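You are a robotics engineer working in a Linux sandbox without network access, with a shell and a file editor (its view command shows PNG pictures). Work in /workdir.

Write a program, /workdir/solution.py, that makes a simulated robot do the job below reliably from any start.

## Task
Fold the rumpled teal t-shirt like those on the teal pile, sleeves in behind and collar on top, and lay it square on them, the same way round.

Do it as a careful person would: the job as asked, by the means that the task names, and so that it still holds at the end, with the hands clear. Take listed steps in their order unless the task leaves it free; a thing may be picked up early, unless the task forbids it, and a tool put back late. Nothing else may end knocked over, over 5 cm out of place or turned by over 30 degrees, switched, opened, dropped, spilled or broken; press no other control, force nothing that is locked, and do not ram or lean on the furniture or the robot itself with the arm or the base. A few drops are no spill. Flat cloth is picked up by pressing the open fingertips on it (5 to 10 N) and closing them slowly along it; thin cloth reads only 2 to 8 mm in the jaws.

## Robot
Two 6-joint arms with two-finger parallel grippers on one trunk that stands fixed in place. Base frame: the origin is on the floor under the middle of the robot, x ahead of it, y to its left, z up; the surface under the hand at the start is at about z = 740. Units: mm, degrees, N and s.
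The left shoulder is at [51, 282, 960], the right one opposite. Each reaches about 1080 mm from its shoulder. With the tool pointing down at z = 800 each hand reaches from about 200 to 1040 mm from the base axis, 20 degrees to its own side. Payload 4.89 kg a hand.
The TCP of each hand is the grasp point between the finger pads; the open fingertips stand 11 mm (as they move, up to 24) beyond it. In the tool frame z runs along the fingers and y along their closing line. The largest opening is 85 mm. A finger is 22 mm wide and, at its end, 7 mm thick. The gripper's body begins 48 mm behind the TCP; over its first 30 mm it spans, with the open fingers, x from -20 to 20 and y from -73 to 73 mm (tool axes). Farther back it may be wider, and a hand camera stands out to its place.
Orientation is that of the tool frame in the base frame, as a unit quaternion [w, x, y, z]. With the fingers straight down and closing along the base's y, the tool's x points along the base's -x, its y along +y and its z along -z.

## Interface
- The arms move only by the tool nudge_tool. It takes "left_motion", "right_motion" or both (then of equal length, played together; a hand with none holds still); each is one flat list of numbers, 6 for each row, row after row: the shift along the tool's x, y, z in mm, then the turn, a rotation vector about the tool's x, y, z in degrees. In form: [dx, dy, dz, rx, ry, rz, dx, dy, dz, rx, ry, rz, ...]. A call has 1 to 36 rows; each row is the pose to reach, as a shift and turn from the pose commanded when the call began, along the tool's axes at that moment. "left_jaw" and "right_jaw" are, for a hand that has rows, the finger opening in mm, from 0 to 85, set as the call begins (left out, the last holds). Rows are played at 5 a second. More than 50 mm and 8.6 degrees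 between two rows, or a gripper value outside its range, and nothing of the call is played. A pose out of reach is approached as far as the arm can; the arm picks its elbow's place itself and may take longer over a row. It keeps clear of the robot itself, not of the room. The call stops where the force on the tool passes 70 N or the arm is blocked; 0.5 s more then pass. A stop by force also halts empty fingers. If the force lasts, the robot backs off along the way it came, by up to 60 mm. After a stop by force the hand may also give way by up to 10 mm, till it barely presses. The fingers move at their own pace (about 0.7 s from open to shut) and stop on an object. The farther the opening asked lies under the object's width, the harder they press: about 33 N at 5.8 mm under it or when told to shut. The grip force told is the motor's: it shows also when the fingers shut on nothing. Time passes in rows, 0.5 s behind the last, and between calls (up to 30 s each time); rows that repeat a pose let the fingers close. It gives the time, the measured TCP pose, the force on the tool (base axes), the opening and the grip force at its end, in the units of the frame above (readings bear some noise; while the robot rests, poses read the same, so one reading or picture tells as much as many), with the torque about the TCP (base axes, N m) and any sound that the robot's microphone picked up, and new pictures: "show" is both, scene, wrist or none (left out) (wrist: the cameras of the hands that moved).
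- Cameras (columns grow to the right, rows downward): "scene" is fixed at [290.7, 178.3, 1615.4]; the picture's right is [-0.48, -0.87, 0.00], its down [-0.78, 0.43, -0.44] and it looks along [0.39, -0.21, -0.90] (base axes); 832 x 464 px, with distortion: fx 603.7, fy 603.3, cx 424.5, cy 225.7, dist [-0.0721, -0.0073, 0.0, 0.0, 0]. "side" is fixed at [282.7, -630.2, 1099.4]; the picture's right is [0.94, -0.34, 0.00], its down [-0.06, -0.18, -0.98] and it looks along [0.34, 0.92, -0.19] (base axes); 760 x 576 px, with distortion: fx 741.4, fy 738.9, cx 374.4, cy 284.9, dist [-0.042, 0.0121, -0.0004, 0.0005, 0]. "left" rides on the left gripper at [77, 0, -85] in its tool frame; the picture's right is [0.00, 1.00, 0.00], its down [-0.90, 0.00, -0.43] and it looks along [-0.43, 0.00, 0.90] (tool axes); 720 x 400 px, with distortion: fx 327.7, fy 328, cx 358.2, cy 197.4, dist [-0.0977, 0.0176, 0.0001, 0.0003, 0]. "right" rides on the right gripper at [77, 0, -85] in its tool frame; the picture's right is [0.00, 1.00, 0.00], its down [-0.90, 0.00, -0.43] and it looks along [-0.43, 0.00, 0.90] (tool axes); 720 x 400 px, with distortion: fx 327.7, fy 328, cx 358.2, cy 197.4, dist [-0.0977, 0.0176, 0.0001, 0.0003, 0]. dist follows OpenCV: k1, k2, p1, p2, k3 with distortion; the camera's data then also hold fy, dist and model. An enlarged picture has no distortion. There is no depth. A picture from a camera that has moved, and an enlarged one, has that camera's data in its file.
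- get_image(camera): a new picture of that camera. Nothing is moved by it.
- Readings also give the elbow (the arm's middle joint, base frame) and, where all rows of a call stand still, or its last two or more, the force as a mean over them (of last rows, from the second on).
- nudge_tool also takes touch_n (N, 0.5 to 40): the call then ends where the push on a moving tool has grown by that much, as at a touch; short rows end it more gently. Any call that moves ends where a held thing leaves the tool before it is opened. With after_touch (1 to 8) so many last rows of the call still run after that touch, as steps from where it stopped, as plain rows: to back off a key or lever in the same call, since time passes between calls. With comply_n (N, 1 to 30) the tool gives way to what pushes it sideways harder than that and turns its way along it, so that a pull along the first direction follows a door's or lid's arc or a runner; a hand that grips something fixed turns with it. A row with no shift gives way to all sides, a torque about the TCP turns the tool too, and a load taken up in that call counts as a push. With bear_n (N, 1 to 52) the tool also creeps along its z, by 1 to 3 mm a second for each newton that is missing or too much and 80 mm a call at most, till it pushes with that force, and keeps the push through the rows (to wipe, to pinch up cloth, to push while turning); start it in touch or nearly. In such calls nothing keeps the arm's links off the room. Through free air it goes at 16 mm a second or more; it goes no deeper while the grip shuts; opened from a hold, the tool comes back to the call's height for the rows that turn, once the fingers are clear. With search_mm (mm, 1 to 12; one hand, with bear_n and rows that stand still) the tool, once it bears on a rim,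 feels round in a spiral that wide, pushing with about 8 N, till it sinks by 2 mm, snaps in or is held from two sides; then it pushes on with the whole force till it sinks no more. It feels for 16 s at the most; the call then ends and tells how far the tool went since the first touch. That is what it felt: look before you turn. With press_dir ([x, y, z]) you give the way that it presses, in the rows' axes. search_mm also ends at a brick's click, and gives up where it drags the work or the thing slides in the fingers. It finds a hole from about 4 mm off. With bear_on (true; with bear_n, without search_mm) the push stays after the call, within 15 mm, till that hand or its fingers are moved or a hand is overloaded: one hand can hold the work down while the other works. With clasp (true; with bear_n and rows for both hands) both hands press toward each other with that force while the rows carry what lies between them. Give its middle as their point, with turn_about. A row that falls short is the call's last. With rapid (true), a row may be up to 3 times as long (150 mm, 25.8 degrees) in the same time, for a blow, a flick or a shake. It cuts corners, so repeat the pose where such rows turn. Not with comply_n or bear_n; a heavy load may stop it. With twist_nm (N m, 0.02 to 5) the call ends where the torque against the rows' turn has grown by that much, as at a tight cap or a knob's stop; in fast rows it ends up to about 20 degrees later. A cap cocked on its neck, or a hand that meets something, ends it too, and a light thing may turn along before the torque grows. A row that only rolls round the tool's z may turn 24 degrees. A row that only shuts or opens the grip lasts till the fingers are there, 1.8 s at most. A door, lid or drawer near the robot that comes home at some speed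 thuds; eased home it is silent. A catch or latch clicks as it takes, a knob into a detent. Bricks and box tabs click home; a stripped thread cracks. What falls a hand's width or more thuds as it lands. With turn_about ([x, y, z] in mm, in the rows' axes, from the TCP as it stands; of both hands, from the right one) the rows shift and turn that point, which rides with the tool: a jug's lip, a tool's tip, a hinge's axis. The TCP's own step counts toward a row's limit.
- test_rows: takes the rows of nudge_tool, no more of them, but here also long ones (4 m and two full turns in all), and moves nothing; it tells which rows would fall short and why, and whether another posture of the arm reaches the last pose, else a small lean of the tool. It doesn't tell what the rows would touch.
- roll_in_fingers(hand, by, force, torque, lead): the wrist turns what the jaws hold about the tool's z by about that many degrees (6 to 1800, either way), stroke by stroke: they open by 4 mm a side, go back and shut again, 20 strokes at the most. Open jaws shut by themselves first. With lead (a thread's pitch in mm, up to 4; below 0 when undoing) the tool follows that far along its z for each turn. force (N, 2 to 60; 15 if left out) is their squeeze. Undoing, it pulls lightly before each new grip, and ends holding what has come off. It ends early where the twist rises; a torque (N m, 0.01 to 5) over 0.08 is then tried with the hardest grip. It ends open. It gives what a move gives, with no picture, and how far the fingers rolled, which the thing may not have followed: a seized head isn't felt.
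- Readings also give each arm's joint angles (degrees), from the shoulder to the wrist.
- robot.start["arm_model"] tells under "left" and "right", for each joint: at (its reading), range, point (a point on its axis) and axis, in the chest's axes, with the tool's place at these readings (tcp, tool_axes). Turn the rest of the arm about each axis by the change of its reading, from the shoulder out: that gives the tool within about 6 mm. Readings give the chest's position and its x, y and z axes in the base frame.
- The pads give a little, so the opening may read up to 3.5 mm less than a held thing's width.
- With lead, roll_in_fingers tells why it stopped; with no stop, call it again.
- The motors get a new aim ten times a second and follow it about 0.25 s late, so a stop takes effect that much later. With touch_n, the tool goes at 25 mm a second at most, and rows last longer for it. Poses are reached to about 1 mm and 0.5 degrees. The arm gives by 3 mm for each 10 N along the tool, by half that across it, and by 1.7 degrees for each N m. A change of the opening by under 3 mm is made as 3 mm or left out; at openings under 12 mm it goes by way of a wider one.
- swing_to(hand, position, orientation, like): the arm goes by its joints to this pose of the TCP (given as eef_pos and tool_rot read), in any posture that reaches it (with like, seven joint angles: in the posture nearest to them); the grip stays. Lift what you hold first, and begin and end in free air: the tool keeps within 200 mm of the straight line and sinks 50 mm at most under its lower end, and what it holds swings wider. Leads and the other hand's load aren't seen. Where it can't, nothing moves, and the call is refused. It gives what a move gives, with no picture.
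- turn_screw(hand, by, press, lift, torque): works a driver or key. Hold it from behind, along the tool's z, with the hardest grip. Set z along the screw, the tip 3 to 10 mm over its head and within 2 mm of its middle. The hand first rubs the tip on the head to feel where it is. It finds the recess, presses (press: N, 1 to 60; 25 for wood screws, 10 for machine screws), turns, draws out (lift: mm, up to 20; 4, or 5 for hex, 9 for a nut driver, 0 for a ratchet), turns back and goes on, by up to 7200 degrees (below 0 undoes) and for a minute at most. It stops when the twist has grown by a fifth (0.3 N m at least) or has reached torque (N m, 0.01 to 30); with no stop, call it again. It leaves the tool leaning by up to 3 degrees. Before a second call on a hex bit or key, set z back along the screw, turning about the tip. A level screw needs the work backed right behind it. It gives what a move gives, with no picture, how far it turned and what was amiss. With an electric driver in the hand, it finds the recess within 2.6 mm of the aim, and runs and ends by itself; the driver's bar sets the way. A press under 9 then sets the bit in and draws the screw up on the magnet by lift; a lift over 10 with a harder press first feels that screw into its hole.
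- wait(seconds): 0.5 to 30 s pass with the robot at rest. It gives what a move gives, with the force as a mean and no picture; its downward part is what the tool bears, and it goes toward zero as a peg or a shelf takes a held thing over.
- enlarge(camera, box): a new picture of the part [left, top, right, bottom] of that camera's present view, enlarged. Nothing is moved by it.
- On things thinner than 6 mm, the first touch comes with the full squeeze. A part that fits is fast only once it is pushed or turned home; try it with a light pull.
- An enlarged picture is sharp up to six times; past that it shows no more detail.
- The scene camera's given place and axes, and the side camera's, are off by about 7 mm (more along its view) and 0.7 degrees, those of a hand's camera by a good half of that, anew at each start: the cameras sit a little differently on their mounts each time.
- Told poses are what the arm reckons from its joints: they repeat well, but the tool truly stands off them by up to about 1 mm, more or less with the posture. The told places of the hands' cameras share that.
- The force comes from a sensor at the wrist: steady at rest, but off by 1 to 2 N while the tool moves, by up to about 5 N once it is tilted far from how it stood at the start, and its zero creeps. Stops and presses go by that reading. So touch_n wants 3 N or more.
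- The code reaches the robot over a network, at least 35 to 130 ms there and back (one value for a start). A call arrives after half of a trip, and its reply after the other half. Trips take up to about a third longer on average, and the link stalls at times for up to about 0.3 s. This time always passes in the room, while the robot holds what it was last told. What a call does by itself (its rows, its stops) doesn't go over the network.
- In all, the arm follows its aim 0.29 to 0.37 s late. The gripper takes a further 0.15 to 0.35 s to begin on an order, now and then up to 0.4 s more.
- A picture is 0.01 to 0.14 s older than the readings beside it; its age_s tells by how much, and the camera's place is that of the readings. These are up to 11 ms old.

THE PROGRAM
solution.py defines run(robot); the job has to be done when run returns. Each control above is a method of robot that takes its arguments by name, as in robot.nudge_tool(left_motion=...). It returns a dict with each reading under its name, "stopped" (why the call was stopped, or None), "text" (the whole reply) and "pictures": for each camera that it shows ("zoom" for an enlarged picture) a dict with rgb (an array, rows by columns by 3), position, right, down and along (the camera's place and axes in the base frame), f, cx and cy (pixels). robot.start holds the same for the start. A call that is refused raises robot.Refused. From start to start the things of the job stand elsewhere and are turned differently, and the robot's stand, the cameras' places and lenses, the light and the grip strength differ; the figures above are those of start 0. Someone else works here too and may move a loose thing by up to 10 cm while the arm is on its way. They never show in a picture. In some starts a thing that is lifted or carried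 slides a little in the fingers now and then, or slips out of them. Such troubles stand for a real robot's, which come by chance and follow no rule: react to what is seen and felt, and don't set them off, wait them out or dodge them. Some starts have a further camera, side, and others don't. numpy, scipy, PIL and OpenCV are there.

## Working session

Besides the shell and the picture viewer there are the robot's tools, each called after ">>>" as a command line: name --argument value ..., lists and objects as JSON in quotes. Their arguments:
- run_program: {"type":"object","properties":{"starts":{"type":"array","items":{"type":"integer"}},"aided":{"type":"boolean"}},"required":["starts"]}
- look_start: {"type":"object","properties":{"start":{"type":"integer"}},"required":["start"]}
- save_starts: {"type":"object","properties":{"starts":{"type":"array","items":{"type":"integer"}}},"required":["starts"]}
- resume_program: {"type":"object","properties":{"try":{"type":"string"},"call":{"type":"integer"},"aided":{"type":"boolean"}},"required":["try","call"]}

Start 0 reads:
t: 0.0
left_eef_pos: [498.4, 256.6, 1076.5]
left_tool_rot: [0.0, 0.0, 1.0, 0.0]
left_contact_force: [0.0, 0.0, 0.0]
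left_torque: [0.0, 0.0, 0.0]
left_grip_width: 85.3
left_grip_force: 0.1
left_joint angles: [3.8, -5.2, 0.0, 104.7, 99.5, 90.0, 3.8]
left_elbow: [20.9, 416.1, 1383.1]
right_eef_pos: [560.5, -198.5, 1101.5]
right_tool_rot: [0.0, 0.001, 1.0, 0.0]
right_contact_force: [0.0, 0.0, 0.0]
right_torque: [0.0, 0.0, 0.0]
right_grip_width: 85.3
right_grip_force: 0.1
right_joint angles: [9.7, 5.5, 0.0, 90.3, 95.7, 90.0, 9.8]
right_elbow: [99.2, -406.1, 1383.2]
chest position: [0.0, -0.0, 959.9]
chest axes: [[1.0, -0.0002, 0.0], [0.0002, 1.0, 0.0], [0.0, 0.0, 1.0]]
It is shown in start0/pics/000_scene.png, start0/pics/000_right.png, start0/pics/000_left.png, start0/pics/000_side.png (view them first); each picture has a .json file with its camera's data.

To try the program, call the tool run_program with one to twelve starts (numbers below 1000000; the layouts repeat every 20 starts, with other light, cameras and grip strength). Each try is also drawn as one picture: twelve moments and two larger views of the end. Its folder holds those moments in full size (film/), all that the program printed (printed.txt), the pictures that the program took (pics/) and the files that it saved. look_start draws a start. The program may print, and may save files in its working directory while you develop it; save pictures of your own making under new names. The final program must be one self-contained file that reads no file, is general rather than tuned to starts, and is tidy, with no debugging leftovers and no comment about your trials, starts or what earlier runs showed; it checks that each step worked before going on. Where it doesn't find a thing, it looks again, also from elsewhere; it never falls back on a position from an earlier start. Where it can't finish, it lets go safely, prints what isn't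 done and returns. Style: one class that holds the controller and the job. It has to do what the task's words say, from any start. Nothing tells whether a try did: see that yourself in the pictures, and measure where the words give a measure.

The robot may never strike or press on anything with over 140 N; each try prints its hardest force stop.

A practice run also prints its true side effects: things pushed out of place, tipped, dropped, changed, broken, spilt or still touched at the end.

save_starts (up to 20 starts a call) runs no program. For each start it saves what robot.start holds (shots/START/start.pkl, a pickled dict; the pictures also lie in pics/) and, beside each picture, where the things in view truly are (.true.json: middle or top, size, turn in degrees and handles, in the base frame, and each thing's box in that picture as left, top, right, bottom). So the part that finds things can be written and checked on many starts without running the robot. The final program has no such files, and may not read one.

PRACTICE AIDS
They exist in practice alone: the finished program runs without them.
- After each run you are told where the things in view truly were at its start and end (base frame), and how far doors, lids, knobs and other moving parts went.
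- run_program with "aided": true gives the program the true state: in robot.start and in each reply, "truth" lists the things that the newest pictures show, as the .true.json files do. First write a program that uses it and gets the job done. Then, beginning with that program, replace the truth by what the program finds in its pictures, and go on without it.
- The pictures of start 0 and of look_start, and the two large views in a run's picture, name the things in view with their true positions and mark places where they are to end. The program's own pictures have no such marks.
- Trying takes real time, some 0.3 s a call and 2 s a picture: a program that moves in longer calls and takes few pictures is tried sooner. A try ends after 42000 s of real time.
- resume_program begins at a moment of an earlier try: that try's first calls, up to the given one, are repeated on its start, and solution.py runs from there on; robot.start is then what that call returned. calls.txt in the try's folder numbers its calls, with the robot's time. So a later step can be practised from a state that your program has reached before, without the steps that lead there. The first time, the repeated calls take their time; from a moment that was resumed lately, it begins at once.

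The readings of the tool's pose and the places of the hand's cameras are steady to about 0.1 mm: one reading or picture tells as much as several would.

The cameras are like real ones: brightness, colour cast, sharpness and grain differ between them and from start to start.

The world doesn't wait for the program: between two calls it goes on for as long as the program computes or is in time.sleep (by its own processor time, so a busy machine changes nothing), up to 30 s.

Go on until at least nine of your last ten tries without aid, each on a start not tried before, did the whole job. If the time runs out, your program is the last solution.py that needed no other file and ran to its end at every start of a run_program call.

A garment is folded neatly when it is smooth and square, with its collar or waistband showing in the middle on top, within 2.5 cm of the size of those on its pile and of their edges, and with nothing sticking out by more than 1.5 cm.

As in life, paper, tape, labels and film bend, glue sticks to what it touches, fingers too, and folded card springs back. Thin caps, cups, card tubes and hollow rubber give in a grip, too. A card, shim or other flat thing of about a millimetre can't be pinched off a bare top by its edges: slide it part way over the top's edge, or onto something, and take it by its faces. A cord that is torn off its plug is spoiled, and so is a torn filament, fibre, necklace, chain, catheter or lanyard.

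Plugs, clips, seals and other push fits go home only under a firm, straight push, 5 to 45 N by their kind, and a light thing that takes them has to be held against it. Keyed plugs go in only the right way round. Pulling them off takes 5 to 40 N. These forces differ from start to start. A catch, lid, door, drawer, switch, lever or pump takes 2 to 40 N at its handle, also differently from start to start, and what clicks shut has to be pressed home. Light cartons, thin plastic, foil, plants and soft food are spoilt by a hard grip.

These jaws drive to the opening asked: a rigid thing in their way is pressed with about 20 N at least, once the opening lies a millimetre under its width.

```bash
cd /workdir; ls -laR . | head -50; nproc; free -g; python3 -c "import numpy, scipy, cv2, PIL, sys; print(sys.version, numpy.__version__, scipy.__version__, cv2.__version__)"; pip list 2>/dev/null
```

```text
.:
total 16
drwxr-xr-x  4 agent agent 4096 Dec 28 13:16 .
drwxr-xr-x 22 root  root  4096 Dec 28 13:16 ..
drwxr-xr-x  2 agent agent 4096 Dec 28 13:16 pics
drwxr-xr-x  3 agent agent 4096 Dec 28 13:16 start0

./pics:
total 8
drwxr-xr-x 2 agent agent 4096 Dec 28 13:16 .
drwxr-xr-x 4 agent agent 4096 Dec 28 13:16 ..

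./start0:
total 12
drwxr-xr-x 3 agent agent 4096 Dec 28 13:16 .
drwxr-xr-x 4 agent agent 4096 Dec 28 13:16 ..
drwxr-xr-x 2 agent agent 4096 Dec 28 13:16 pics

./start0/pics:
total 1788
drwxr-xr-x 2 agent agent   4096 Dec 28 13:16 .
drwxr-xr-x 3 agent agent   4096 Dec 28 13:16 ..
-rw-r--r-- 1 agent agent    272 Jan  1  1970 000_left.json
-rw-r--r-- 1 agent agent 341681 Jan  1  1970 000_left.png
-rw-r--r-- 1 agent agent    274 Jan  1  1970 000_right.json
-rw-r--r-- 1 agent agent 417788 Jan  1  1970 000_right.png
-rw-r--r-- 1 agent agent    270 Jan  1  1970 000_scene.json
-rw-r--r-- 1 agent agent 475622 Jan  1  1970 000_scene.png
-rw-r--r-- 1 agent agent    275 Jan  1  1970 000_side.json
-rw-r--r-- 1 agent agent 563183 Jan  1  1970 000_side.png
2
               total        used        free      shared  buff/cache   available
Mem:               3           0           3           0           0           3
Swap:              0           0           0
3.13.15 (main, Aug  5 2026, 12:25:43) [GCC 15.3.0] 2.3.5 1.16.1 4.12.0
```

View /workdir/start0/pics/000_scene.png

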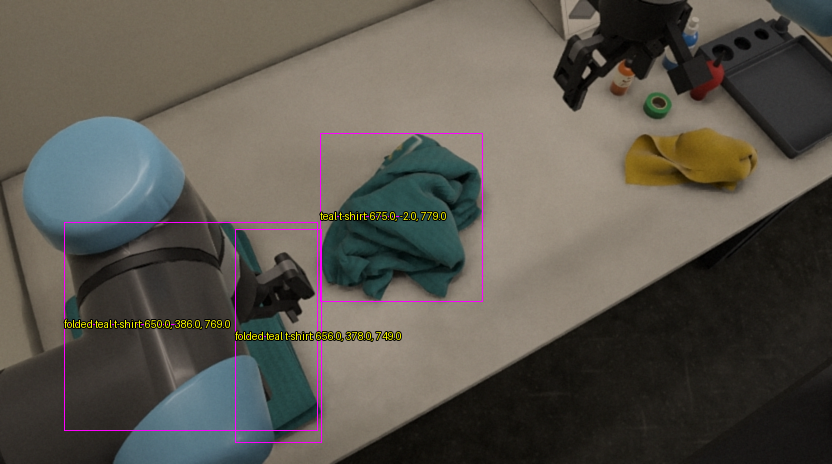

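View /workdir/start0/pics/000_right.png

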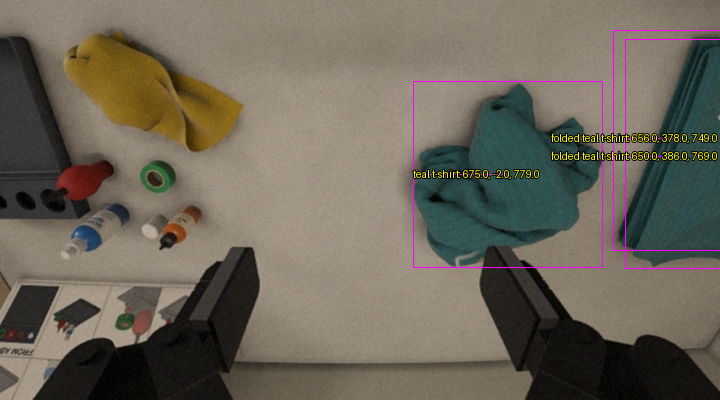

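View /workdir/start0/pics/000_left.png

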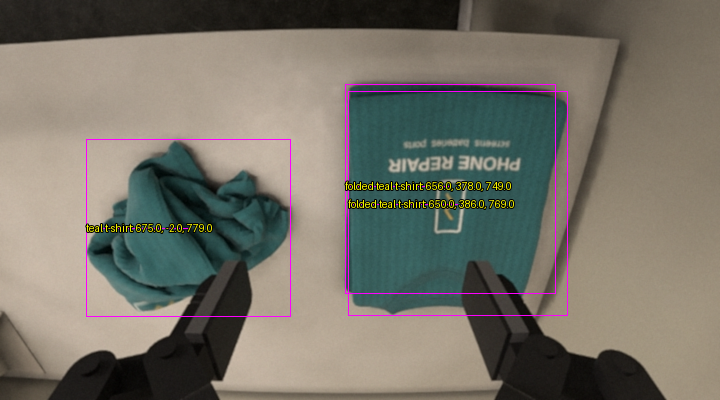

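View /workdir/start0/pics/000_side.png

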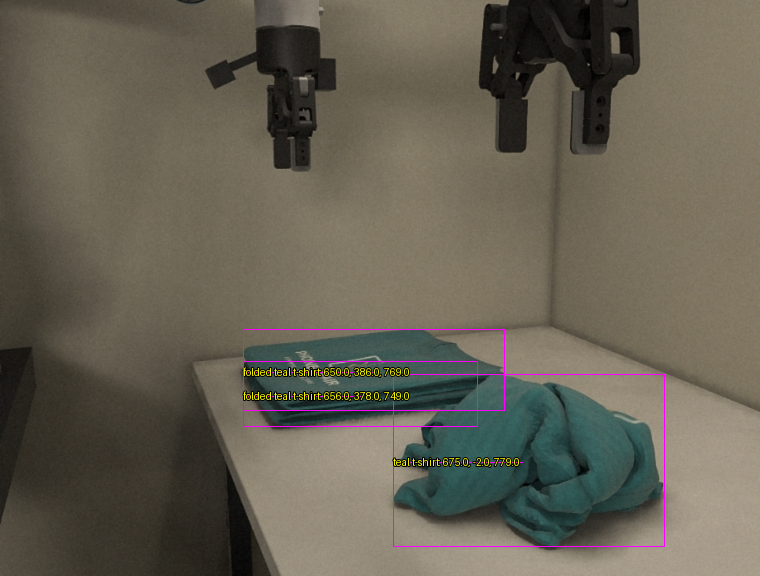

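>>> save_starts --starts '[0,1,2,3,4,5,6,7,8,9,10,11,12,13,14,15,16,17,18,19]'

```text
shots/0: start.pkl, pics/000_scene.true.json, pics/000_right.true.json, pics/000_left.true.json, pics/000_side.true.json
shots/1: start.pkl, pics/000_scene.true.json, pics/000_right.true.json, pics/000_left.true.json, pics/000_side.true.json
shots/2: start.pkl, pics/000_scene.true.json, pics/000_right.true.json, pics/000_left.true.json, pics/000_side.true.json
shots/3: start.pkl, pics/000_scene.true.json, pics/000_right.true.json, pics/000_left.true.json, pics/000_side.true.json
shots/4: start.pkl, pics/000_scene.true.json, pics/000_right.true.json, pics/000_left.true.json, pics/000_side.true.json
shots/5: start.pkl, pics/000_scene.true.json, pics/000_right.true.json, pics/000_left.true.json, pics/000_side.true.json
shots/6: start.pkl, pics/000_scene.true.json, pics/000_right.true.json, pics/000_left.true.json, pics/000_side.true.json
shots/7: start.pkl, pics/000_scene.true.json, pics/000_right.true.json, pics/000_left.true.json, pics/000_side.true.json
shots/8: start.pkl, pics/000_scene.true.json, pics/000_right.true.json, pics/000_left.true.json, pics/000_side.true.json
shots/9: start.pkl, pics/000_scene.true.json, pics/000_right.true.json, pics/000_left.true.json, pics/000_side.true.json
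shots/10: start.pkl, pics/000_scene.true.json, pics/000_right.true.json, pics/000_left.true.json, pics/000_side.true.json
shots/11: start.pkl, pics/000_scene.true.json, pics/000_right.true.json, pics/000_left.true.json, pics/000_side.true.json
shots/12: start.pkl, pics/000_scene.true.json, pics/000_right.true.json, pics/000_left.true.json, pics/000_side.true.json
shots/13: start.pkl, pics/000_scene.true.json, pics/000_right.true.json, pics/000_left.true.json, pics/000_side.true.json
shots/14: start.pkl, pics/000_scene.true.json, pics/000_right.true.json, pics/000_left.true.json, pics/000_side.true.json
shots/15: start.pkl, pics/000_scene.true.json, pics/000_right.true.json, pics/000_left.true.json, pics/000_side.true.json
shots/16: start.pkl, pics/000_scene.true.json, pics/000_right.true.json, pics/000_left.true.json, pics/000_side.true.json
shots/17: start.pkl, pics/000_scene.true.json, pics/000_right.true.json, pics/000_left.true.json, pics/000_side.true.json
shots/18: start.pkl, pics/000_scene.true.json, pics/000_right.true.json, pics/000_left.true.json, pics/000_side.true.json
shots/19: start.pkl, pics/000_scene.true.json, pics/000_right.true.json, pics/000_left.true.json, pics/000_side.true.json
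```

```bash
cd /workdir; ls; ls shots/0 shots/0/pics; cat shots/0/pics/*.json
```

```text
pics
shots
start0
shots/0:
pics
start.pkl

shots/0/pics:
000_left.json
000_left.png
000_left.true.json
000_right.json
000_right.png
000_right.true.json
000_scene.json
000_scene.png
000_scene.true.json
000_side.json
000_side.png
000_side.true.json
{"position": [421.6, 255.9, 1161.9], "right": [0.0003, 1.0, -0.0009], "down": [0.9024, 0.0001, 0.4308], "along": [0.4308, -0.0008, -0.9024], "f": 327.7, "cx": 358.2, "cy": 197.4, "fy": 328.0, "dist": [-0.0977, 0.0176, 0.0001, 0.0003, 0], "model": "radial", "age_s": 0.023}{"time_s": 0.0, "things": [{"name": "teal t-shirt", "centre": [675.0, -2.0, 779.0], "corners": [[806.0, -63.0, 743.0], [638.0, 157.0, 753.0], [533.0, 10.0, 745.0], [666.0, -129.0, 787.0]], "top_z": 852.0, "own_corners": [[587.0, 97.0, 742.0], [644.0, 37.0, 742.0], [631.0, -55.0, 741.0], [664.0, 143.0, 741.0]], "lies_open": 0.14, "neck": [776.0, -69.0, 742.0], "box": [86, 139, 290, 316]}, {"name": "folded teal t-shirt", "centre": [650.0, 386.0, 769.0], "size": [286.0, 372.0, 20.0], "yaw": -89.0, "tilt": 0, "foot_top_z": [760.0, 779.0], "box": [348, 91, 567, 315]}, {"name": "folded teal t-shirt", "centre": [656.0, 378.0, 749.0], "size": [286.0, 372.0, 20.0], "yaw": -91.0, "tilt": 0, "foot_top_z": [736.0, 762.0], "box": [345, 84, 555, 293]}]}{"position": [483.3, -197.8, 1186.9], "right": [0.0004, 1.0, -0.0007], "down": [0.9026, -0.0001, 0.4305], "along": [0.4305, -0.0008, -0.9026], "f": 327.7, "cx": 358.2, "cy": 197.4, "fy": 328.0, "dist": [-0.0977, 0.0176, 0.0001, 0.0003, 0], "model": "radial", "age_s": 0.019}{"time_s": 0.0, "things": [{"name": "teal t-shirt", "centre": [675.0, -2.0, 779.0], "corners": [[806.0, -63.0, 743.0], [638.0, 157.0, 753.0], [533.0, 10.0, 745.0], [666.0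, -129.0, 787.0]], "top_z": 852.0, "own_corners": [[587.0, 97.0, 742.0], [644.0, 37.0, 742.0], [631.0, -55.0, 741.0], [664.0, 143.0, 741.0]], "lies_open": 0.14, "neck": [776.0, -69.0, 742.0], "box": [413, 81, 602, 267]}, {"name": "folded teal t-shirt", "centre": [650.0, 386.0, 769.0], "size": [286.0, 372.0, 20.0], "yaw": -89.0, "tilt": 0, "foot_top_z": [760.0, 779.0], "box": [625, 39, 733, 268]}, {"name": "folded teal t-shirt", "centre": [656.0, 378.0, 749.0], "size": [286.0, 372.0, 20.0], "yaw": -91.0, "tilt": 0, "foot_top_z": [736.0, 762.0], "box": [613, 30, 733, 250]}]}{"position": [290.7, 178.3, 1615.4], "right": [-0.4843, -0.8749, 0.0], "down": [-0.7842, 0.4341, -0.4434], "along": [0.3879, -0.2147, -0.8963], "f": 603.7, "cx": 424.5, "cy": 225.7, "fy": 603.3, "dist": [-0.0721, -0.0073, 0.0, 0.0, 0], "model": "radial", "age_s": 0.047}{"time_s": 0.0, "things": [{"name": "teal t-shirt", "centre": [675.0, -2.0, 779.0], "corners": [[806.0, -63.0, 743.0], [638.0, 157.0, 753.0], [533.0, 10.0, 745.0], [666.0, -129.0, 787.0]], "top_z": 852.0, "own_corners": [[587.0, 97.0, 742.0], [644.0, 37.0, 742.0], [631.0, -55.0, 741.0], [664.0, 143.0, 741.0]], "lies_open": 0.14, "neck": [776.0, -69.0, 742.0], "box": [320, 133, 482, 301]}, {"name": "folded teal t-shirt", "centre": [650.0, 386.0, 769.0], "size": [286.0, 372.0, 20.0], "yaw": -89.0, "tilt": 0, "foot_top_z": [760.0, 779.0], "box": [64, 222, 317, 430]}, {"name": "folded teal t-shirt", "centre": [656.0, 378.0, 749.0], "size": [286.0, 372.0, 20.0], "yaw": -91.0, "tilt": 0, "foot_top_z": [736.0, 762.0], "box": [235, 229, 321, 442]}]}{"position": [282.7, -630.2, 1099.4], "right": [0.9391, -0.3437, 0.0], "down": [-0.0643, -0.1758, -0.9823], "along": [0.3376, 0.9225, -0.1872], "f": 741.4, "cx": 374.4, "cy": 284.9, "fy": 738.9, "dist":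 [-0.042, 0.0121, -0.0004, 0.0005, 0], "model": "radial", "age_s": 0.038}{"time_s": 0.0, "things": [{"name": "teal t-shirt", "centre": [675.0, -2.0, 779.0], "corners": [[806.0, -63.0, 743.0], [638.0, 157.0, 753.0], [533.0, 10.0, 745.0], [666.0, -129.0, 787.0]], "top_z": 852.0, "own_corners": [[587.0, 97.0, 742.0], [644.0, 37.0, 742.0], [631.0, -55.0, 741.0], [664.0, 143.0, 741.0]], "lies_open": 0.14, "neck": [776.0, -69.0, 742.0], "box": [393, 374, 664, 546]}, {"name": "folded teal t-shirt", "centre": [650.0, 386.0, 769.0], "size": [286.0, 372.0, 20.0], "yaw": -89.0, "tilt": 0, "foot_top_z": [760.0, 779.0], "box": [243, 329, 504, 410]}, {"name": "folded teal t-shirt", "centre": [656.0, 378.0, 749.0], "size": [286.0, 372.0, 20.0], "yaw": -91.0, "tilt": 0, "foot_top_z": [736.0, 762.0], "box": [243, 361, 477, 426]}]}
```

```bash
cd /workdir; mkdir -p tools view; cat > tools/sheet.py <<'E'
import sys, cv2, numpy as np
def sheet(files, out, cols=3, w=640, labels=None):
    ims=[]
    for i,f in enumerate(files):
        im=cv2.imread(f) if isinstance(f,str) else f
        if im is None: im=np.zeros((100,180,3),np.uint8)
        im=cv2.resize(im,(w,int(im.shape[0]*w/im.shape[1])),interpolation=cv2.INTER_AREA)
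        lab=labels[i] if labels else (f if isinstance(f,str) else str(i))
        cv2.putText(im,lab[-50:],(4,14),0,0.45,(0,255,255),1)
        ims.append(im)
    h=max(i.shape[0] for i in ims)
    rows=(len(ims)+cols-1)//cols
    S=np.zeros((rows*h,cols*w,3),np.uint8)
    for k,im in enumerate(ims):
        S[(k//cols)*h:(k//cols)*h+im.shape[0],(k%cols)*w:(k%cols+1)*w]=im
    cv2.imwrite(out,S)
if __name__=='__main__':
    sheet(sys.argv[4:],sys.argv[1],int(sys.argv[2]),int(sys.argv[3]))
E
python3 tools/sheet.py view/a.png 4 500 $(for i in $(seq 0 19); do echo shots/$i/pics/000_scene.png; done)
python3 - <<'E'
import json,pickle
for s in range(20):
    d=pickle.load(open(f'shots/{s}/start.pkl','rb'))
    th={}
    for c in ['scene','left','right','side']:
        for t in json.load(open(f'shots/{s}/pics/000_{c}.true.json'))['things']:
            th[(t['name'],tuple(t['centre']))]=t
    print(s,d['left_eef_pos'],d['right_eef_pos'],d['pictures']['scene']['position'], list(d['pictures']))
    for t in th.values():
        print('    ',{k:v for k,v in t.items() if k in('name','centre','size','yaw','foot_top_z','lies_open','top_z')})
d=pickle.load(open(f'shots/0/start.pkl','rb'))
print(d.keys()); print(d['arm_model']); print(d['text'])
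E
```

```text
0 [498.4, 256.6, 1076.5] [560.5, -198.5, 1101.5] [ 290.7  178.3 1615.4] ['scene', 'right', 'left', 'side']
     {'name': 'teal t-shirt', 'centre': [675.0, -2.0, 779.0], 'top_z': 852.0, 'lies_open': 0.14}
     {'name': 'folded teal t-shirt', 'centre': [650.0, 386.0, 769.0], 'size': [286.0, 372.0, 20.0], 'yaw': -89.0, 'foot_top_z': [760.0, 779.0]}
     {'name': 'folded teal t-shirt', 'centre': [656.0, 378.0, 749.0], 'size': [286.0, 372.0, 20.0], 'yaw': -91.0, 'foot_top_z': [736.0, 762.0]}
1 [409.0, 501.2, 1065.0] [560.1, 16.0, 1078.4] [ 344.4  249.2 1676.1] ['scene', 'right', 'left', 'side']
     {'name': 'teal t-shirt', 'centre': [564.0, 389.0, 779.0], 'top_z': 852.0, 'lies_open': 0.14}
     {'name': 'orange remover bottle', 'centre': [680.0, -120.0, 790.0], 'size': [32.0, 32.0, 100.0], 'yaw': -90.0, 'foot_top_z': [740.0, 840.0]}
     {'name': 'yellow cloth', 'centre': [478.0, -154.0, 762.0], 'top_z': 802.0, 'lies_open': 0.26}
     {'name': 'green tape roll', 'centre': [612.0, -155.0, 749.0], 'size': [46.0, 46.0, 19.0], 'yaw': -90.0, 'foot_top_z': [740.0, 759.0]}
     {'name': 'red dust blower', 'centre': [600.0, -245.0, 800.0], 'size': [47.0, 47.0, 120.0], 'yaw': -90.0, 'foot_top_z': [740.0, 860.0]}
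     {'name': 'blue spray bottle', 'centre': [680.0, -250.0, 799.0], 'size': [40.0, 40.0, 118.0], 'yaw': -90.0, 'foot_top_z': [740.0, 858.0]}
     {'name': 'folded teal t-shirt', 'centre': [600.0, 736.0, 769.0], 'size': [286.0, 372.0, 20.0], 'yaw': -89.0, 'foot_top_z': [760.0, 779.0]}
     {'name': 'folded teal t-shirt', 'centre': [606.0, 728.0, 749.0], 'size': [286.0, 372.0, 20.0], 'yaw': -91.0, 'foot_top_z': [736.0, 762.0]}
2 [570.7, 310.0, 1014.5] [631.3, -297.3, 1110.1] [ 314.7   25.6 1804.7] ['scene', 'right', 'left', 'side']
     {'name': 'teal t-shirt', 'centre': [393.0, -30.0, 779.0], 'top_z': 852.0, 'lies_open': 0.14}
     {'name': 'folded teal t-shirt', 'centre': [450.0, 386.0, 769.0], 'size': [286.0, 372.0, 20.0], 'yaw': -89.0, 'foot_top_z': [760.0, 779.0]}
     {'name': 'folded teal t-shirt', 'centre': [456.0, 378.0, 749.0], 'size': [286.0, 372.0, 20.0], 'yaw': -91.0, 'foot_top_z': [736.0, 762.0]}
     {'name': 'orange remover bottle', 'centre': [530.0, -470.0, 790.0], 'size': [32.0, 32.0, 100.0], 'yaw': -90.0, 'foot_top_z': [740.0, 840.0]}
     {'name': 'green tape roll', 'centre': [462.0, -505.0, 749.0], 'size': [46.0, 46.0, 19.0], 'yaw': -90.0, 'foot_top_z': [740.0, 759.0]}
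3 [571.1, 481.8, 1049.5] [558.3, -43.8, 1097.1] [ 900.   290.5 1637.7] ['scene', 'right', 'left', 'side']
     {'name': 'teal t-shirt', 'centre': [743.0, 203.0, 779.0], 'top_z': 852.0, 'lies_open': 0.14}
     {'name': 'folded teal t-shirt', 'centre': [750.0, 586.0, 769.0], 'size': [286.0, 372.0, 20.0], 'yaw': -89.0, 'foot_top_z': [760.0, 779.0]}
     {'name': 'folded teal t-shirt', 'centre': [756.0, 578.0, 749.0], 'size': [286.0, 372.0, 20.0], 'yaw': -91.0, 'foot_top_z': [736.0, 762.0]}
     {'name': 'yellow cloth', 'centre': [628.0, -304.0, 762.0], 'top_z': 802.0, 'lies_open': 0.26}
4 [562.4, 299.3, 1041.2] [527.9, -188.9, 1082.3] [ 246.8  165.8 1666.7] ['scene', 'right', 'left', 'side']
     {'name': 'teal t-shirt', 'centre': [526.0, 4.0, 779.0], 'top_z': 852.0, 'lies_open': 0.14}
     {'name': 'folded teal t-shirt', 'centre': [550.0, 386.0, 769.0], 'size': [286.0, 372.0, 20.0], 'yaw': -89.0, 'foot_top_z': [760.0, 779.0]}
     {'name': 'folded teal t-shirt', 'centre': [556.0, 378.0, 749.0], 'size': [286.0, 372.0, 20.0], 'yaw': -91.0, 'foot_top_z': [736.0, 762.0]}
     {'name': 'orange remover bottle', 'centre': [630.0, -470.0, 790.0], 'size': [32.0, 32.0, 100.0], 'yaw': -90.0, 'foot_top_z': [740.0, 840.0]}
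5 [603.4, 210.7, 1085.1] [581.3, -198.7, 1071.7] [ 240.9  -95.5 1610.2] ['scene', 'right', 'left', 'side']
     {'name': 'teal t-shirt', 'centre': [593.0, -7.0, 779.0], 'top_z': 852.0, 'lies_open': 0.14}
     {'name': 'folded teal t-shirt', 'centre': [650.0, 386.0, 769.0], 'size': [286.0, 372.0, 20.0], 'yaw': -89.0, 'foot_top_z': [760.0, 779.0]}
     {'name': 'folded teal t-shirt', 'centre': [656.0, 378.0, 749.0], 'size': [286.0, 372.0, 20.0], 'yaw': -91.0, 'foot_top_z': [736.0, 762.0]}
     {'name': 'orange remover bottle', 'centre': [730.0, -470.0, 790.0], 'size': [32.0, 32.0, 100.0], 'yaw': -90.0, 'foot_top_z': [740.0, 840.0]}
     {'name': 'yellow cloth', 'centre': [528.0, -504.0, 762.0], 'top_z': 802.0, 'lies_open': 0.26}
6 [544.6, 436.9, 1012.6] [553.0, -91.9, 1098.0] [ 512.   232.1 1694.1] ['scene', 'right', 'left', 'side']
     {'name': 'teal t-shirt', 'centre': [604.0, 124.0, 779.0], 'top_z': 852.0, 'lies_open': 0.14}
     {'name': 'folded teal t-shirt', 'centre': [700.0, 536.0, 769.0], 'size': [286.0, 372.0, 20.0], 'yaw': -89.0, 'foot_top_z': [760.0, 779.0]}
     {'name': 'folded teal t-shirt', 'centre': [706.0, 528.0, 749.0], 'size': [286.0, 372.0, 20.0], 'yaw': -91.0, 'foot_top_z': [736.0, 762.0]}
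     {'name': 'yellow cloth', 'centre': [578.0, -354.0, 762.0], 'top_z': 802.0, 'lies_open': 0.26}
7 [598.3, 338.1, 1054.2] [536.5, -162.3, 1062.4] [ 207.8  100.3 1628.7] ['scene', 'right', 'left', 'side']
     {'name': 'teal t-shirt', 'centre': [582.0, -16.0, 779.0], 'top_z': 852.0, 'lies_open': 0.14}
     {'name': 'folded teal t-shirt', 'centre': [650.0, 386.0, 769.0], 'size': [286.0, 372.0, 20.0], 'yaw': -89.0, 'foot_top_z': [760.0, 779.0]}
     {'name': 'folded teal t-shirt', 'centre': [656.0, 378.0, 749.0], 'size': [286.0, 372.0, 20.0], 'yaw': -91.0, 'foot_top_z': [736.0, 762.0]}
8 [672.9, 249.3, 1015.2] [512.0, -227.3, 1104.3] [ 339.   -98.5 1654.8] ['scene', 'right', 'left', 'side']
     {'name': 'teal t-shirt', 'centre': [603.0, -21.0, 779.0], 'top_z': 852.0, 'lies_open': 0.14}
     {'name': 'folded teal t-shirt', 'centre': [650.0, 386.0, 769.0], 'size': [286.0, 372.0, 20.0], 'yaw': -89.0, 'foot_top_z': [760.0, 779.0]}
     {'name': 'folded teal t-shirt', 'centre': [656.0, 378.0, 749.0], 'size': [286.0, 372.0, 20.0], 'yaw': -91.0, 'foot_top_z': [736.0, 762.0]}
     {'name': 'yellow cloth', 'centre': [528.0, -504.0, 762.0], 'top_z': 802.0, 'lies_open': 0.26}
9 [652.0, 258.6, 1040.0] [618.8, -220.7, 1032.0] [ 283.9 -157.7 1629.9] ['scene', 'right', 'left', 'side']
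     {'name': 'teal t-shirt', 'centre': [652.0, -17.0, 779.0], 'top_z': 852.0, 'lies_open': 0.14}
     {'name': 'folded teal t-shirt', 'centre': [650.0, 386.0, 769.0], 'size': [286.0, 372.0, 20.0], 'yaw': -89.0, 'foot_top_z': [760.0, 779.0]}
     {'name': 'folded teal t-shirt', 'centre': [656.0, 378.0, 749.0], 'size': [286.0, 372.0, 20.0], 'yaw': -91.0, 'foot_top_z': [736.0, 762.0]}
     {'name': 'orange remover bottle', 'centre': [730.0, -470.0, 790.0], 'size': [32.0, 32.0, 100.0], 'yaw': -90.0, 'foot_top_z': [740.0, 840.0]}
     {'name': 'yellow cloth', 'centre': [528.0, -504.0, 762.0], 'top_z': 802.0, 'lies_open': 0.26}
     {'name': 'green tape roll', 'centre': [662.0, -505.0, 749.0], 'size': [46.0, 46.0, 19.0], 'yaw': -90.0, 'foot_top_z': [740.0, 759.0]}
     {'name': 'red dust blower', 'centre': [650.0, -595.0, 800.0], 'size': [47.0, 47.0, 120.0], 'yaw': -90.0, 'foot_top_z': [740.0, 860.0]}
10 [609.1, 270.7, 1097.3] [642.1, -231.7, 1077.3] [ 803.5  -43.6 1665.8] ['scene', 'right', 'left', 'side']
     {'name': 'teal t-shirt', 'centre': [718.0, -35.0, 779.0], 'top_z': 852.0, 'lies_open': 0.14}
     {'name': 'folded teal t-shirt', 'centre': [800.0, 386.0, 769.0], 'size': [286.0, 372.0, 20.0], 'yaw': -89.0, 'foot_top_z': [760.0, 779.0]}
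     {'name': 'folded teal t-shirt', 'centre': [806.0, 378.0, 749.0], 'size': [286.0, 372.0, 20.0], 'yaw': -91.0, 'foot_top_z': [736.0, 762.0]}
     {'name': 'yellow cloth', 'centre': [678.0, -504.0, 762.0], 'top_z': 802.0, 'lies_open': 0.26}
11 [546.5, 438.4, 1053.6] [559.5, -37.8, 1023.8] [ 830.2  114.6 1613.2] ['scene', 'right', 'left', 'side']
     {'name': 'teal t-shirt', 'centre': [694.0, 240.0, 779.0], 'top_z': 852.0, 'lies_open': 0.14}
     {'name': 'folded teal t-shirt', 'centre': [750.0, 586.0, 769.0], 'size': [286.0, 372.0, 20.0], 'yaw': -89.0, 'foot_top_z': [760.0, 779.0]}
     {'name': 'yellow cloth', 'centre': [628.0, -304.0, 762.0], 'top_z': 802.0, 'lies_open': 0.26}
     {'name': 'folded teal t-shirt', 'centre': [756.0, 578.0, 749.0], 'size': [286.0, 372.0, 20.0], 'yaw': -91.0, 'foot_top_z': [736.0, 762.0]}
     {'name': 'orange remover bottle', 'centre': [830.0, -270.0, 790.0], 'size': [32.0, 32.0, 100.0], 'yaw': -90.0, 'foot_top_z': [740.0, 840.0]}
     {'name': 'green tape roll', 'centre': [762.0, -305.0, 749.0], 'size': [46.0, 46.0, 19.0], 'yaw': -90.0, 'foot_top_z': [740.0, 759.0]}
12 [469.5, -68.0, 1075.2] [447.1, -462.3, 1068.1] [ 544.6 -388.7 1661.4] ['scene', 'right', 'left', 'side']
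     {'name': 'teal t-shirt', 'centre': [530.0, -482.0, 779.0], 'top_z': 852.0, 'lies_open': 0.14}
13 [610.2, 315.5, 1010.2] [547.9, -114.9, 1094.4] [ 404.2  166.9 1627.9] ['scene', 'right', 'left', 'side']
     {'name': 'teal t-shirt', 'centre': [659.0, 101.0, 779.0], 'top_z': 852.0, 'lies_open': 0.14}
     {'name': 'folded teal t-shirt', 'centre': [750.0, 486.0, 769.0], 'size': [286.0, 372.0, 20.0], 'yaw': -89.0, 'foot_top_z': [760.0, 779.0]}
     {'name': 'folded teal t-shirt', 'centre': [756.0, 478.0, 749.0], 'size': [286.0, 372.0, 20.0], 'yaw': -91.0, 'foot_top_z': [736.0, 762.0]}
     {'name': 'yellow cloth', 'centre': [628.0, -404.0, 762.0], 'top_z': 802.0, 'lies_open': 0.26}
14 [645.1, 268.0, 1024.6] [529.1, -184.2, 1011.1] [ 814.7   39.8 1633.2] ['scene', 'right', 'left', 'side']
     {'name': 'teal t-shirt', 'centre': [712.0, 30.0, 779.0], 'top_z': 852.0, 'lies_open': 0.14}
     {'name': 'folded teal t-shirt', 'centre': [800.0, 436.0, 769.0], 'size': [286.0, 372.0, 20.0], 'yaw': -89.0, 'foot_top_z': [760.0, 779.0]}
     {'name': 'folded teal t-shirt', 'centre': [806.0, 428.0, 749.0], 'size': [286.0, 372.0, 20.0], 'yaw': -91.0, 'foot_top_z': [736.0, 762.0]}
     {'name': 'yellow cloth', 'centre': [678.0, -454.0, 762.0], 'top_z': 802.0, 'lies_open': 0.26}
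15 [592.9, 377.2, 1052.8] [582.8, -236.8, 1087.6] [ 683.6   16.4 1732.6] ['scene', 'right', 'left', 'side']
     {'name': 'teal t-shirt', 'centre': [736.0, 55.0, 779.0], 'top_z': 852.0, 'lies_open': 0.14}
     {'name': 'folded teal t-shirt', 'centre': [800.0, 436.0, 769.0], 'size': [286.0, 372.0, 20.0], 'yaw': -89.0, 'foot_top_z': [760.0, 779.0]}
     {'name': 'folded teal t-shirt', 'centre': [806.0, 428.0, 749.0], 'size': [286.0, 372.0, 20.0], 'yaw': -91.0, 'foot_top_z': [736.0, 762.0]}
     {'name': 'yellow cloth', 'centre': [678.0, -454.0, 762.0], 'top_z': 802.0, 'lies_open': 0.26}
16 [565.9, 312.2, 1012.2] [603.2, -121.4, 1081.3] [ 428.7  338.7 1601. ] ['scene', 'right', 'left', 'side']
     {'name': 'teal t-shirt', 'centre': [631.0, 42.0, 779.0], 'top_z': 852.0, 'lies_open': 0.14}
     {'name': 'folded teal t-shirt', 'centre': [700.0, 436.0, 769.0], 'size': [286.0, 372.0, 20.0], 'yaw': -89.0, 'foot_top_z': [760.0, 779.0]}
     {'name': 'folded teal t-shirt', 'centre': [706.0, 428.0, 749.0], 'size': [286.0, 372.0, 20.0], 'yaw': -91.0, 'foot_top_z': [736.0, 762.0]}
17 [541.4, 324.7, 1062.1] [546.6, -125.3, 1119.3] [ 824.5  147.2 1645.1] ['scene', 'right', 'left', 'side']
     {'name': 'teal t-shirt', 'centre': [741.0, 40.0, 779.0], 'top_z': 852.0, 'lies_open': 0.14}
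     {'name': 'folded teal t-shirt', 'centre': [750.0, 436.0, 769.0], 'size': [286.0, 372.0, 20.0], 'yaw': -89.0, 'foot_top_z': [760.0, 779.0]}
     {'name': 'folded teal t-shirt', 'centre': [756.0, 428.0, 749.0], 'size': [286.0, 372.0, 20.0], 'yaw': -91.0, 'foot_top_z': [736.0, 762.0]}
18 [518.9, 299.1, 1061.0] [572.1, -286.9, 1011.3] [ 664.1   68.7 1688.1] ['scene', 'right', 'left', 'side']
     {'name': 'teal t-shirt', 'centre': [635.0, 30.0, 779.0], 'top_z': 852.0, 'lies_open': 0.14}
     {'name': 'folded teal t-shirt', 'centre': [650.0, 386.0, 769.0], 'size': [286.0, 372.0, 20.0], 'yaw': -89.0, 'foot_top_z': [760.0, 779.0]}
     {'name': 'yellow cloth', 'centre': [528.0, -504.0, 762.0], 'top_z': 802.0, 'lies_open': 0.26}
     {'name': 'orange remover bottle', 'centre': [730.0, -470.0, 790.0], 'size': [32.0, 32.0, 100.0], 'yaw': -90.0, 'foot_top_z': [740.0, 840.0]}
     {'name': 'folded teal t-shirt', 'centre': [656.0, 378.0, 749.0], 'size': [286.0, 372.0, 20.0], 'yaw': -91.0, 'foot_top_z': [736.0, 762.0]}
     {'name': 'green tape roll', 'centre': [662.0, -505.0, 749.0], 'size': [46.0, 46.0, 19.0], 'yaw': -90.0, 'foot_top_z': [740.0, 759.0]}
     {'name': 'red dust blower', 'centre': [650.0, -595.0, 800.0], 'size': [47.0, 47.0, 120.0], 'yaw': -90.0, 'foot_top_z': [740.0, 860.0]}
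     {'name': 'blue spray bottle', 'centre': [730.0, -600.0, 799.0], 'size': [40.0, 40.0, 118.0], 'yaw': -90.0, 'foot_top_z': [740.0, 858.0]}
19 [708.7, 336.8, 1038.7] [688.2, -251.2, 1021.0] [ 386.3 -112.4 1716.4] ['scene', 'right', 'left', 'side']
     {'name': 'teal t-shirt', 'centre': [624.0, -17.0, 779.0], 'top_z': 852.0, 'lies_open': 0.14}
     {'name': 'folded teal t-shirt', 'centre': [650.0, 386.0, 769.0], 'size': [286.0, 372.0, 20.0], 'yaw': -89.0, 'foot_top_z': [760.0, 779.0]}
     {'name': 'folded teal t-shirt', 'centre': [656.0, 378.0, 749.0], 'size': [286.0, 372.0, 20.0], 'yaw': -91.0, 'foot_top_z': [736.0, 762.0]}
     {'name': 'orange remover bottle', 'centre': [730.0, -470.0, 790.0], 'size': [32.0, 32.0, 100.0], 'yaw': -90.0, 'foot_top_z': [740.0, 840.0]}
     {'name': 'green tape roll', 'centre': [662.0, -505.0, 749.0], 'size': [46.0, 46.0, 19.0], 'yaw': -90.0, 'foot_top_z': [740.0, 759.0]}
     {'name': 'yellow cloth', 'centre': [528.0, -504.0, 762.0], 'top_z': 802.0, 'lies_open': 0.26}
     {'name': 'red dust blower', 'centre': [650.0, -595.0, 800.0], 'size': [47.0, 47.0, 120.0], 'yaw': -90.0, 'foot_top_z': [740.0, 860.0]}
     {'name': 'blue spray bottle', 'centre': [730.0, -600.0, 799.0], 'size': [40.0, 40.0, 118.0], 'yaw': -90.0, 'foot_top_z': [740.0, 858.0]}
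dict_keys(['stopped', 'text', 't', 'left_eef_pos', 'left_tool_rot', 'left_contact_force', 'left_torque', 'left_grip_width', 'left_grip_force', 'left_joint angles', 'left_elbow', 'right_eef_pos', 'right_tool_rot', 'right_contact_force', 'right_torque', 'right_grip_width', 'right_grip_force', 'right_joint angles', 'right_elbow', 'chest position', 'chest axes', 'pictures', 'arm_model'])
{'left': {'at': [3.81, -5.17, 0.0, 104.68, 99.51, 90.02, 3.79], 'range': [[-170.0, 170.0], [-95.0, 112.0], [0.0, 0.0], [2.0, 164.0], [-66.0, 273.0], [-170.0, 170.0], [-175.0, 175.0]], 'point': [[60.0, 420.0, 0.0], [50.8, 282.3, 0.0], [50.8, 282.3, 0.0], [21.3, 415.6, 423.3], [407.1, 389.9, 358.5], [398.7, 263.1, 358.5], [498.4, 256.5, 258.5]], 'axis': [[0.0, 0.0, -1.0], [0.0665, 0.9978, 0.0], [0.0, 0.0, 0.0], [0.0665, 0.9978, 0.0], [-0.0665, -0.9978, 0.0], [0.9978, -0.0665, -0.0001], [0.0001, -0.0003, 1.0]], 'slides': [False, False, False, False, False, False, False], 'tcp': [498.4, 256.6, 116.4], 'tool_axes': [[-1.0, 0.0004, 0.0001], [0.0004, 1.0, 0.0003], [-0.0001, 0.0003, -1.0]]}, 'right': {'at': [9.69, 5.49, 0.0, 90.28, 95.74, 89.97, 9.75], 'range': [[-170.0, 170.0], [-95.0, 112.0], [0.0, 0.0], [2.0, 164.0], [-66.0, 273.0], [-170.0, 170.0], [-175.0, 175.0]], 'point': [[60.0, -420.0, 0.0], [36.8, -284.0, 0.0], [36.8, -284.0, 0.0], [98.9, -406.3, 423.0], [483.4, -340.6, 383.7], [462.0, -215.4, 383.7], [560.5, -198.5, 283.6]], 'axis': [[0.0, 0.0, 1.0], [-0.1683, 0.9857, 0.0], [0.0, 0.0, 0.0], [-0.1683, 0.9857, 0.0], [0.1683, -0.9857, 0.0], [-0.9857, -0.1683, 0.0005], [-0.0006, 0.0004, -1.0]], 'slides': [False, False, False, False, False, False, False], 'tcp': [560.4, -198.5, 141.6], 'tool_axes': [[-1.0, 0.001, 0.0006], [0.001, 1.0, 0.0004], [-0.0006, 0.0004, -1.0]]}}
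t: 0.0
left_eef_pos: [498.4, 256.6, 1076.5]
left_tool_rot: [0.0, 0.0, 1.0, 0.0]
left_contact_force: [0.0, 0.0, 0.0]
left_torque: [0.0, 0.0, 0.0]
left_grip_width: 85.3
left_grip_force: 0.1
left_joint angles: [3.8, -5.2, 0.0, 104.7, 99.5, 90.0, 3.8]
left_elbow: [20.9, 416.1, 1383.1]
right_eef_pos: [560.5, -198.5, 1101.5]
right_tool_rot: [0.0, 0.001, 1.0, 0.0]
right_contact_force: [0.0, 0.0, 0.0]
right_torque: [0.0, 0.0, 0.0]
right_grip_width: 85.3
right_grip_force: 0.1
right_joint angles: [9.7, 5.5, 0.0, 90.3, 95.7, 90.0, 9.8]
right_elbow: [99.2, -406.1, 1383.2]
chest position: [0.0, -0.0, 959.9]
chest axes: [[1.0, -0.0002, 0.0], [0.0002, 1.0, 0.0], [0.0, 0.0, 1.0]]
```

View /workdir/view/a.png

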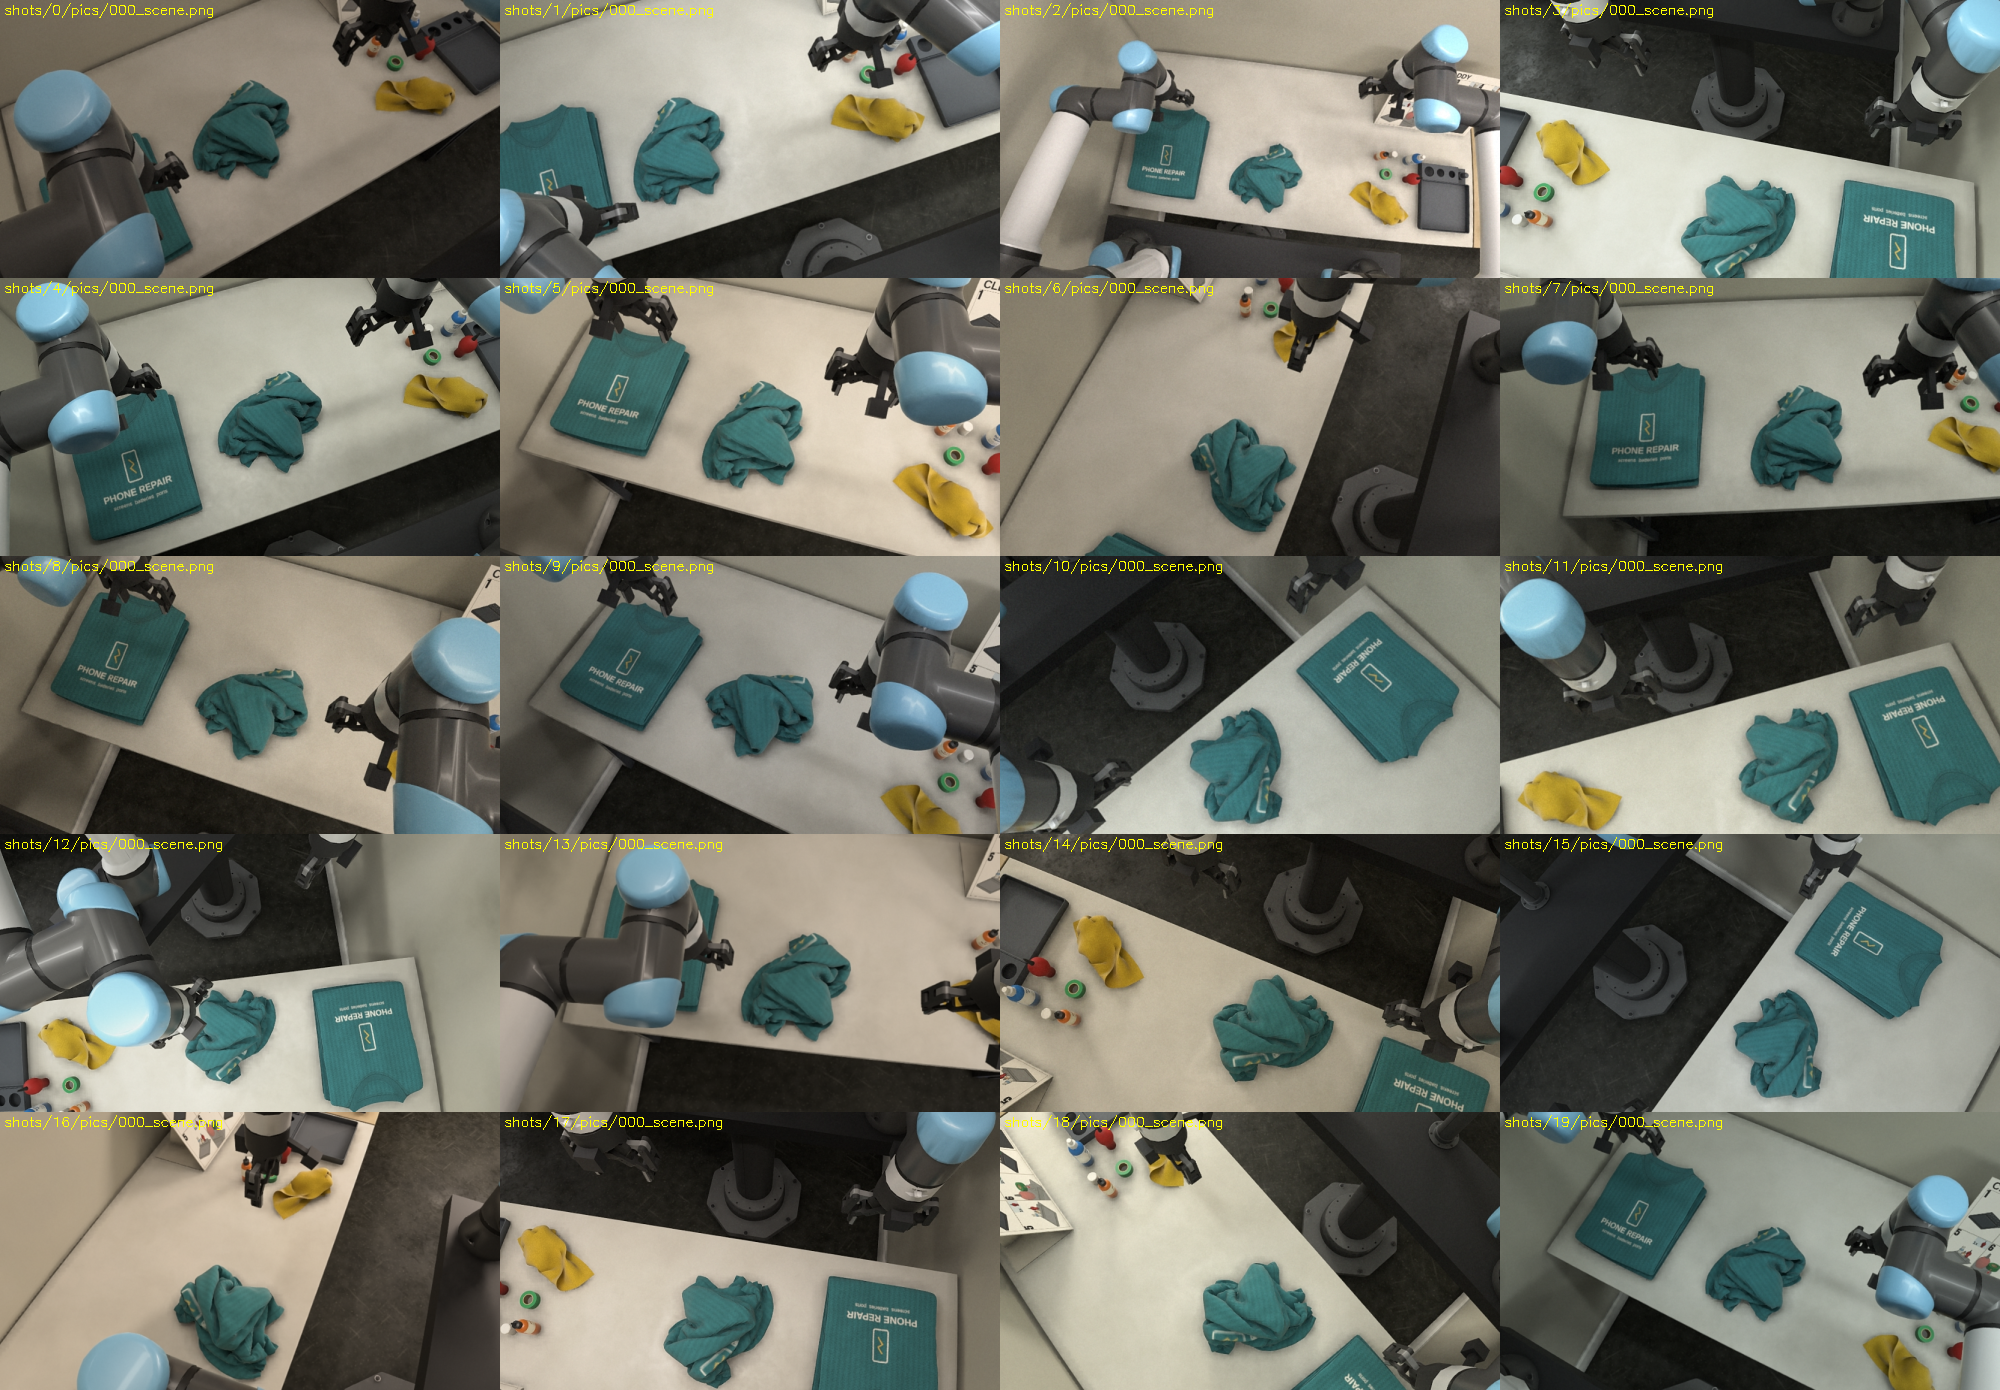

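```bash
cd /workdir; cat > tools/geo.py <<'E'
import numpy as np, cv2, json
def load(path):
    d=json.load(open(path[:-4]+'.json')); d['rgb']=cv2.imread(path)[:,:,::-1].copy(); return d
def project(c,P):
    P=np.asarray(P,float)-np.array(c['position'])
    z=P@np.array(c['along']); x=P@np.array(c['right'])/z; y=P@np.array(c['down'])/z
    k=c.get('dist')
    if k is not None:
        r2=np.minimum(x*x+y*y,2.5); s=1+k[0]*r2+k[1]*r2*r2+k[4]*r2**3
        x,y=x*s+2*k[2]*x*y+k[3]*(r2+2*x*x), y*s+k[2]*(r2+2*y*y)+2*k[3]*x*y
    u=c['f']*x+c['cx']; v=c.get('fy',c['f'])*y+c['cy']
    u=np.where(z>0,u,-1e4)
    return np.stack([u,v],-1)
def ortho(c,x0,x1,y0,y1,z=740,res=1.5):
    xs=np.arange(x1,x0,-res); ys=np.arange(y1,y0,-res)
    X,Y=np.meshgrid(xs,ys,indexing='ij')
    uv=project(c,np.stack([X,Y,np.full_like(X,z)],-1)).astype(np.float32)
    return cv2.remap(c['rgb'],uv[...,0],uv[...,1],cv2.INTER_CUBIC)
def grid(im,x0,x1,y0,y1,res,step=100):
    im=im.copy()
    for x in range(int(np.ceil(x0/step))*step,int(x1),step):
        r=int((x1-x)/res); cv2.line(im,(0,r),(12,r),(255,255,0),1); cv2.putText(im,str(x),(14,r+4),0,0.4,(255,255,0),1)
        for y in range(int(np.ceil(y0/step))*step,int(y1),step):
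            cv2.circle(im,(int((y1-y)/res),r),1,(255,0,0),-1)
    for y in range(int(np.ceil(y0/step))*step,int(y1),step):
        r=int((y1-y)/res); cv2.line(im,(r,0),(r,12),(255,255,0),1); cv2.putText(im,str(y),(r-12,24),0,0.4,(255,255,0),1)
    return im
E
python3 - <<'E'
import sys; sys.path.insert(0,'tools')
from geo import *
B=(100,1000,-950,700)
im=grid(ortho(load('shots/2/pics/000_scene.png'),*B,res=1.2),*B,1.2)
cv2.imwrite('view/a.png',im[:,:,::-1])
E
python3 tools/sheet.py view/b.png 4 500 $(for i in 1 2 3 5 10 12 14 18; do echo shots/$i/pics/000_side.png; done)
```

```text
(no output)
```

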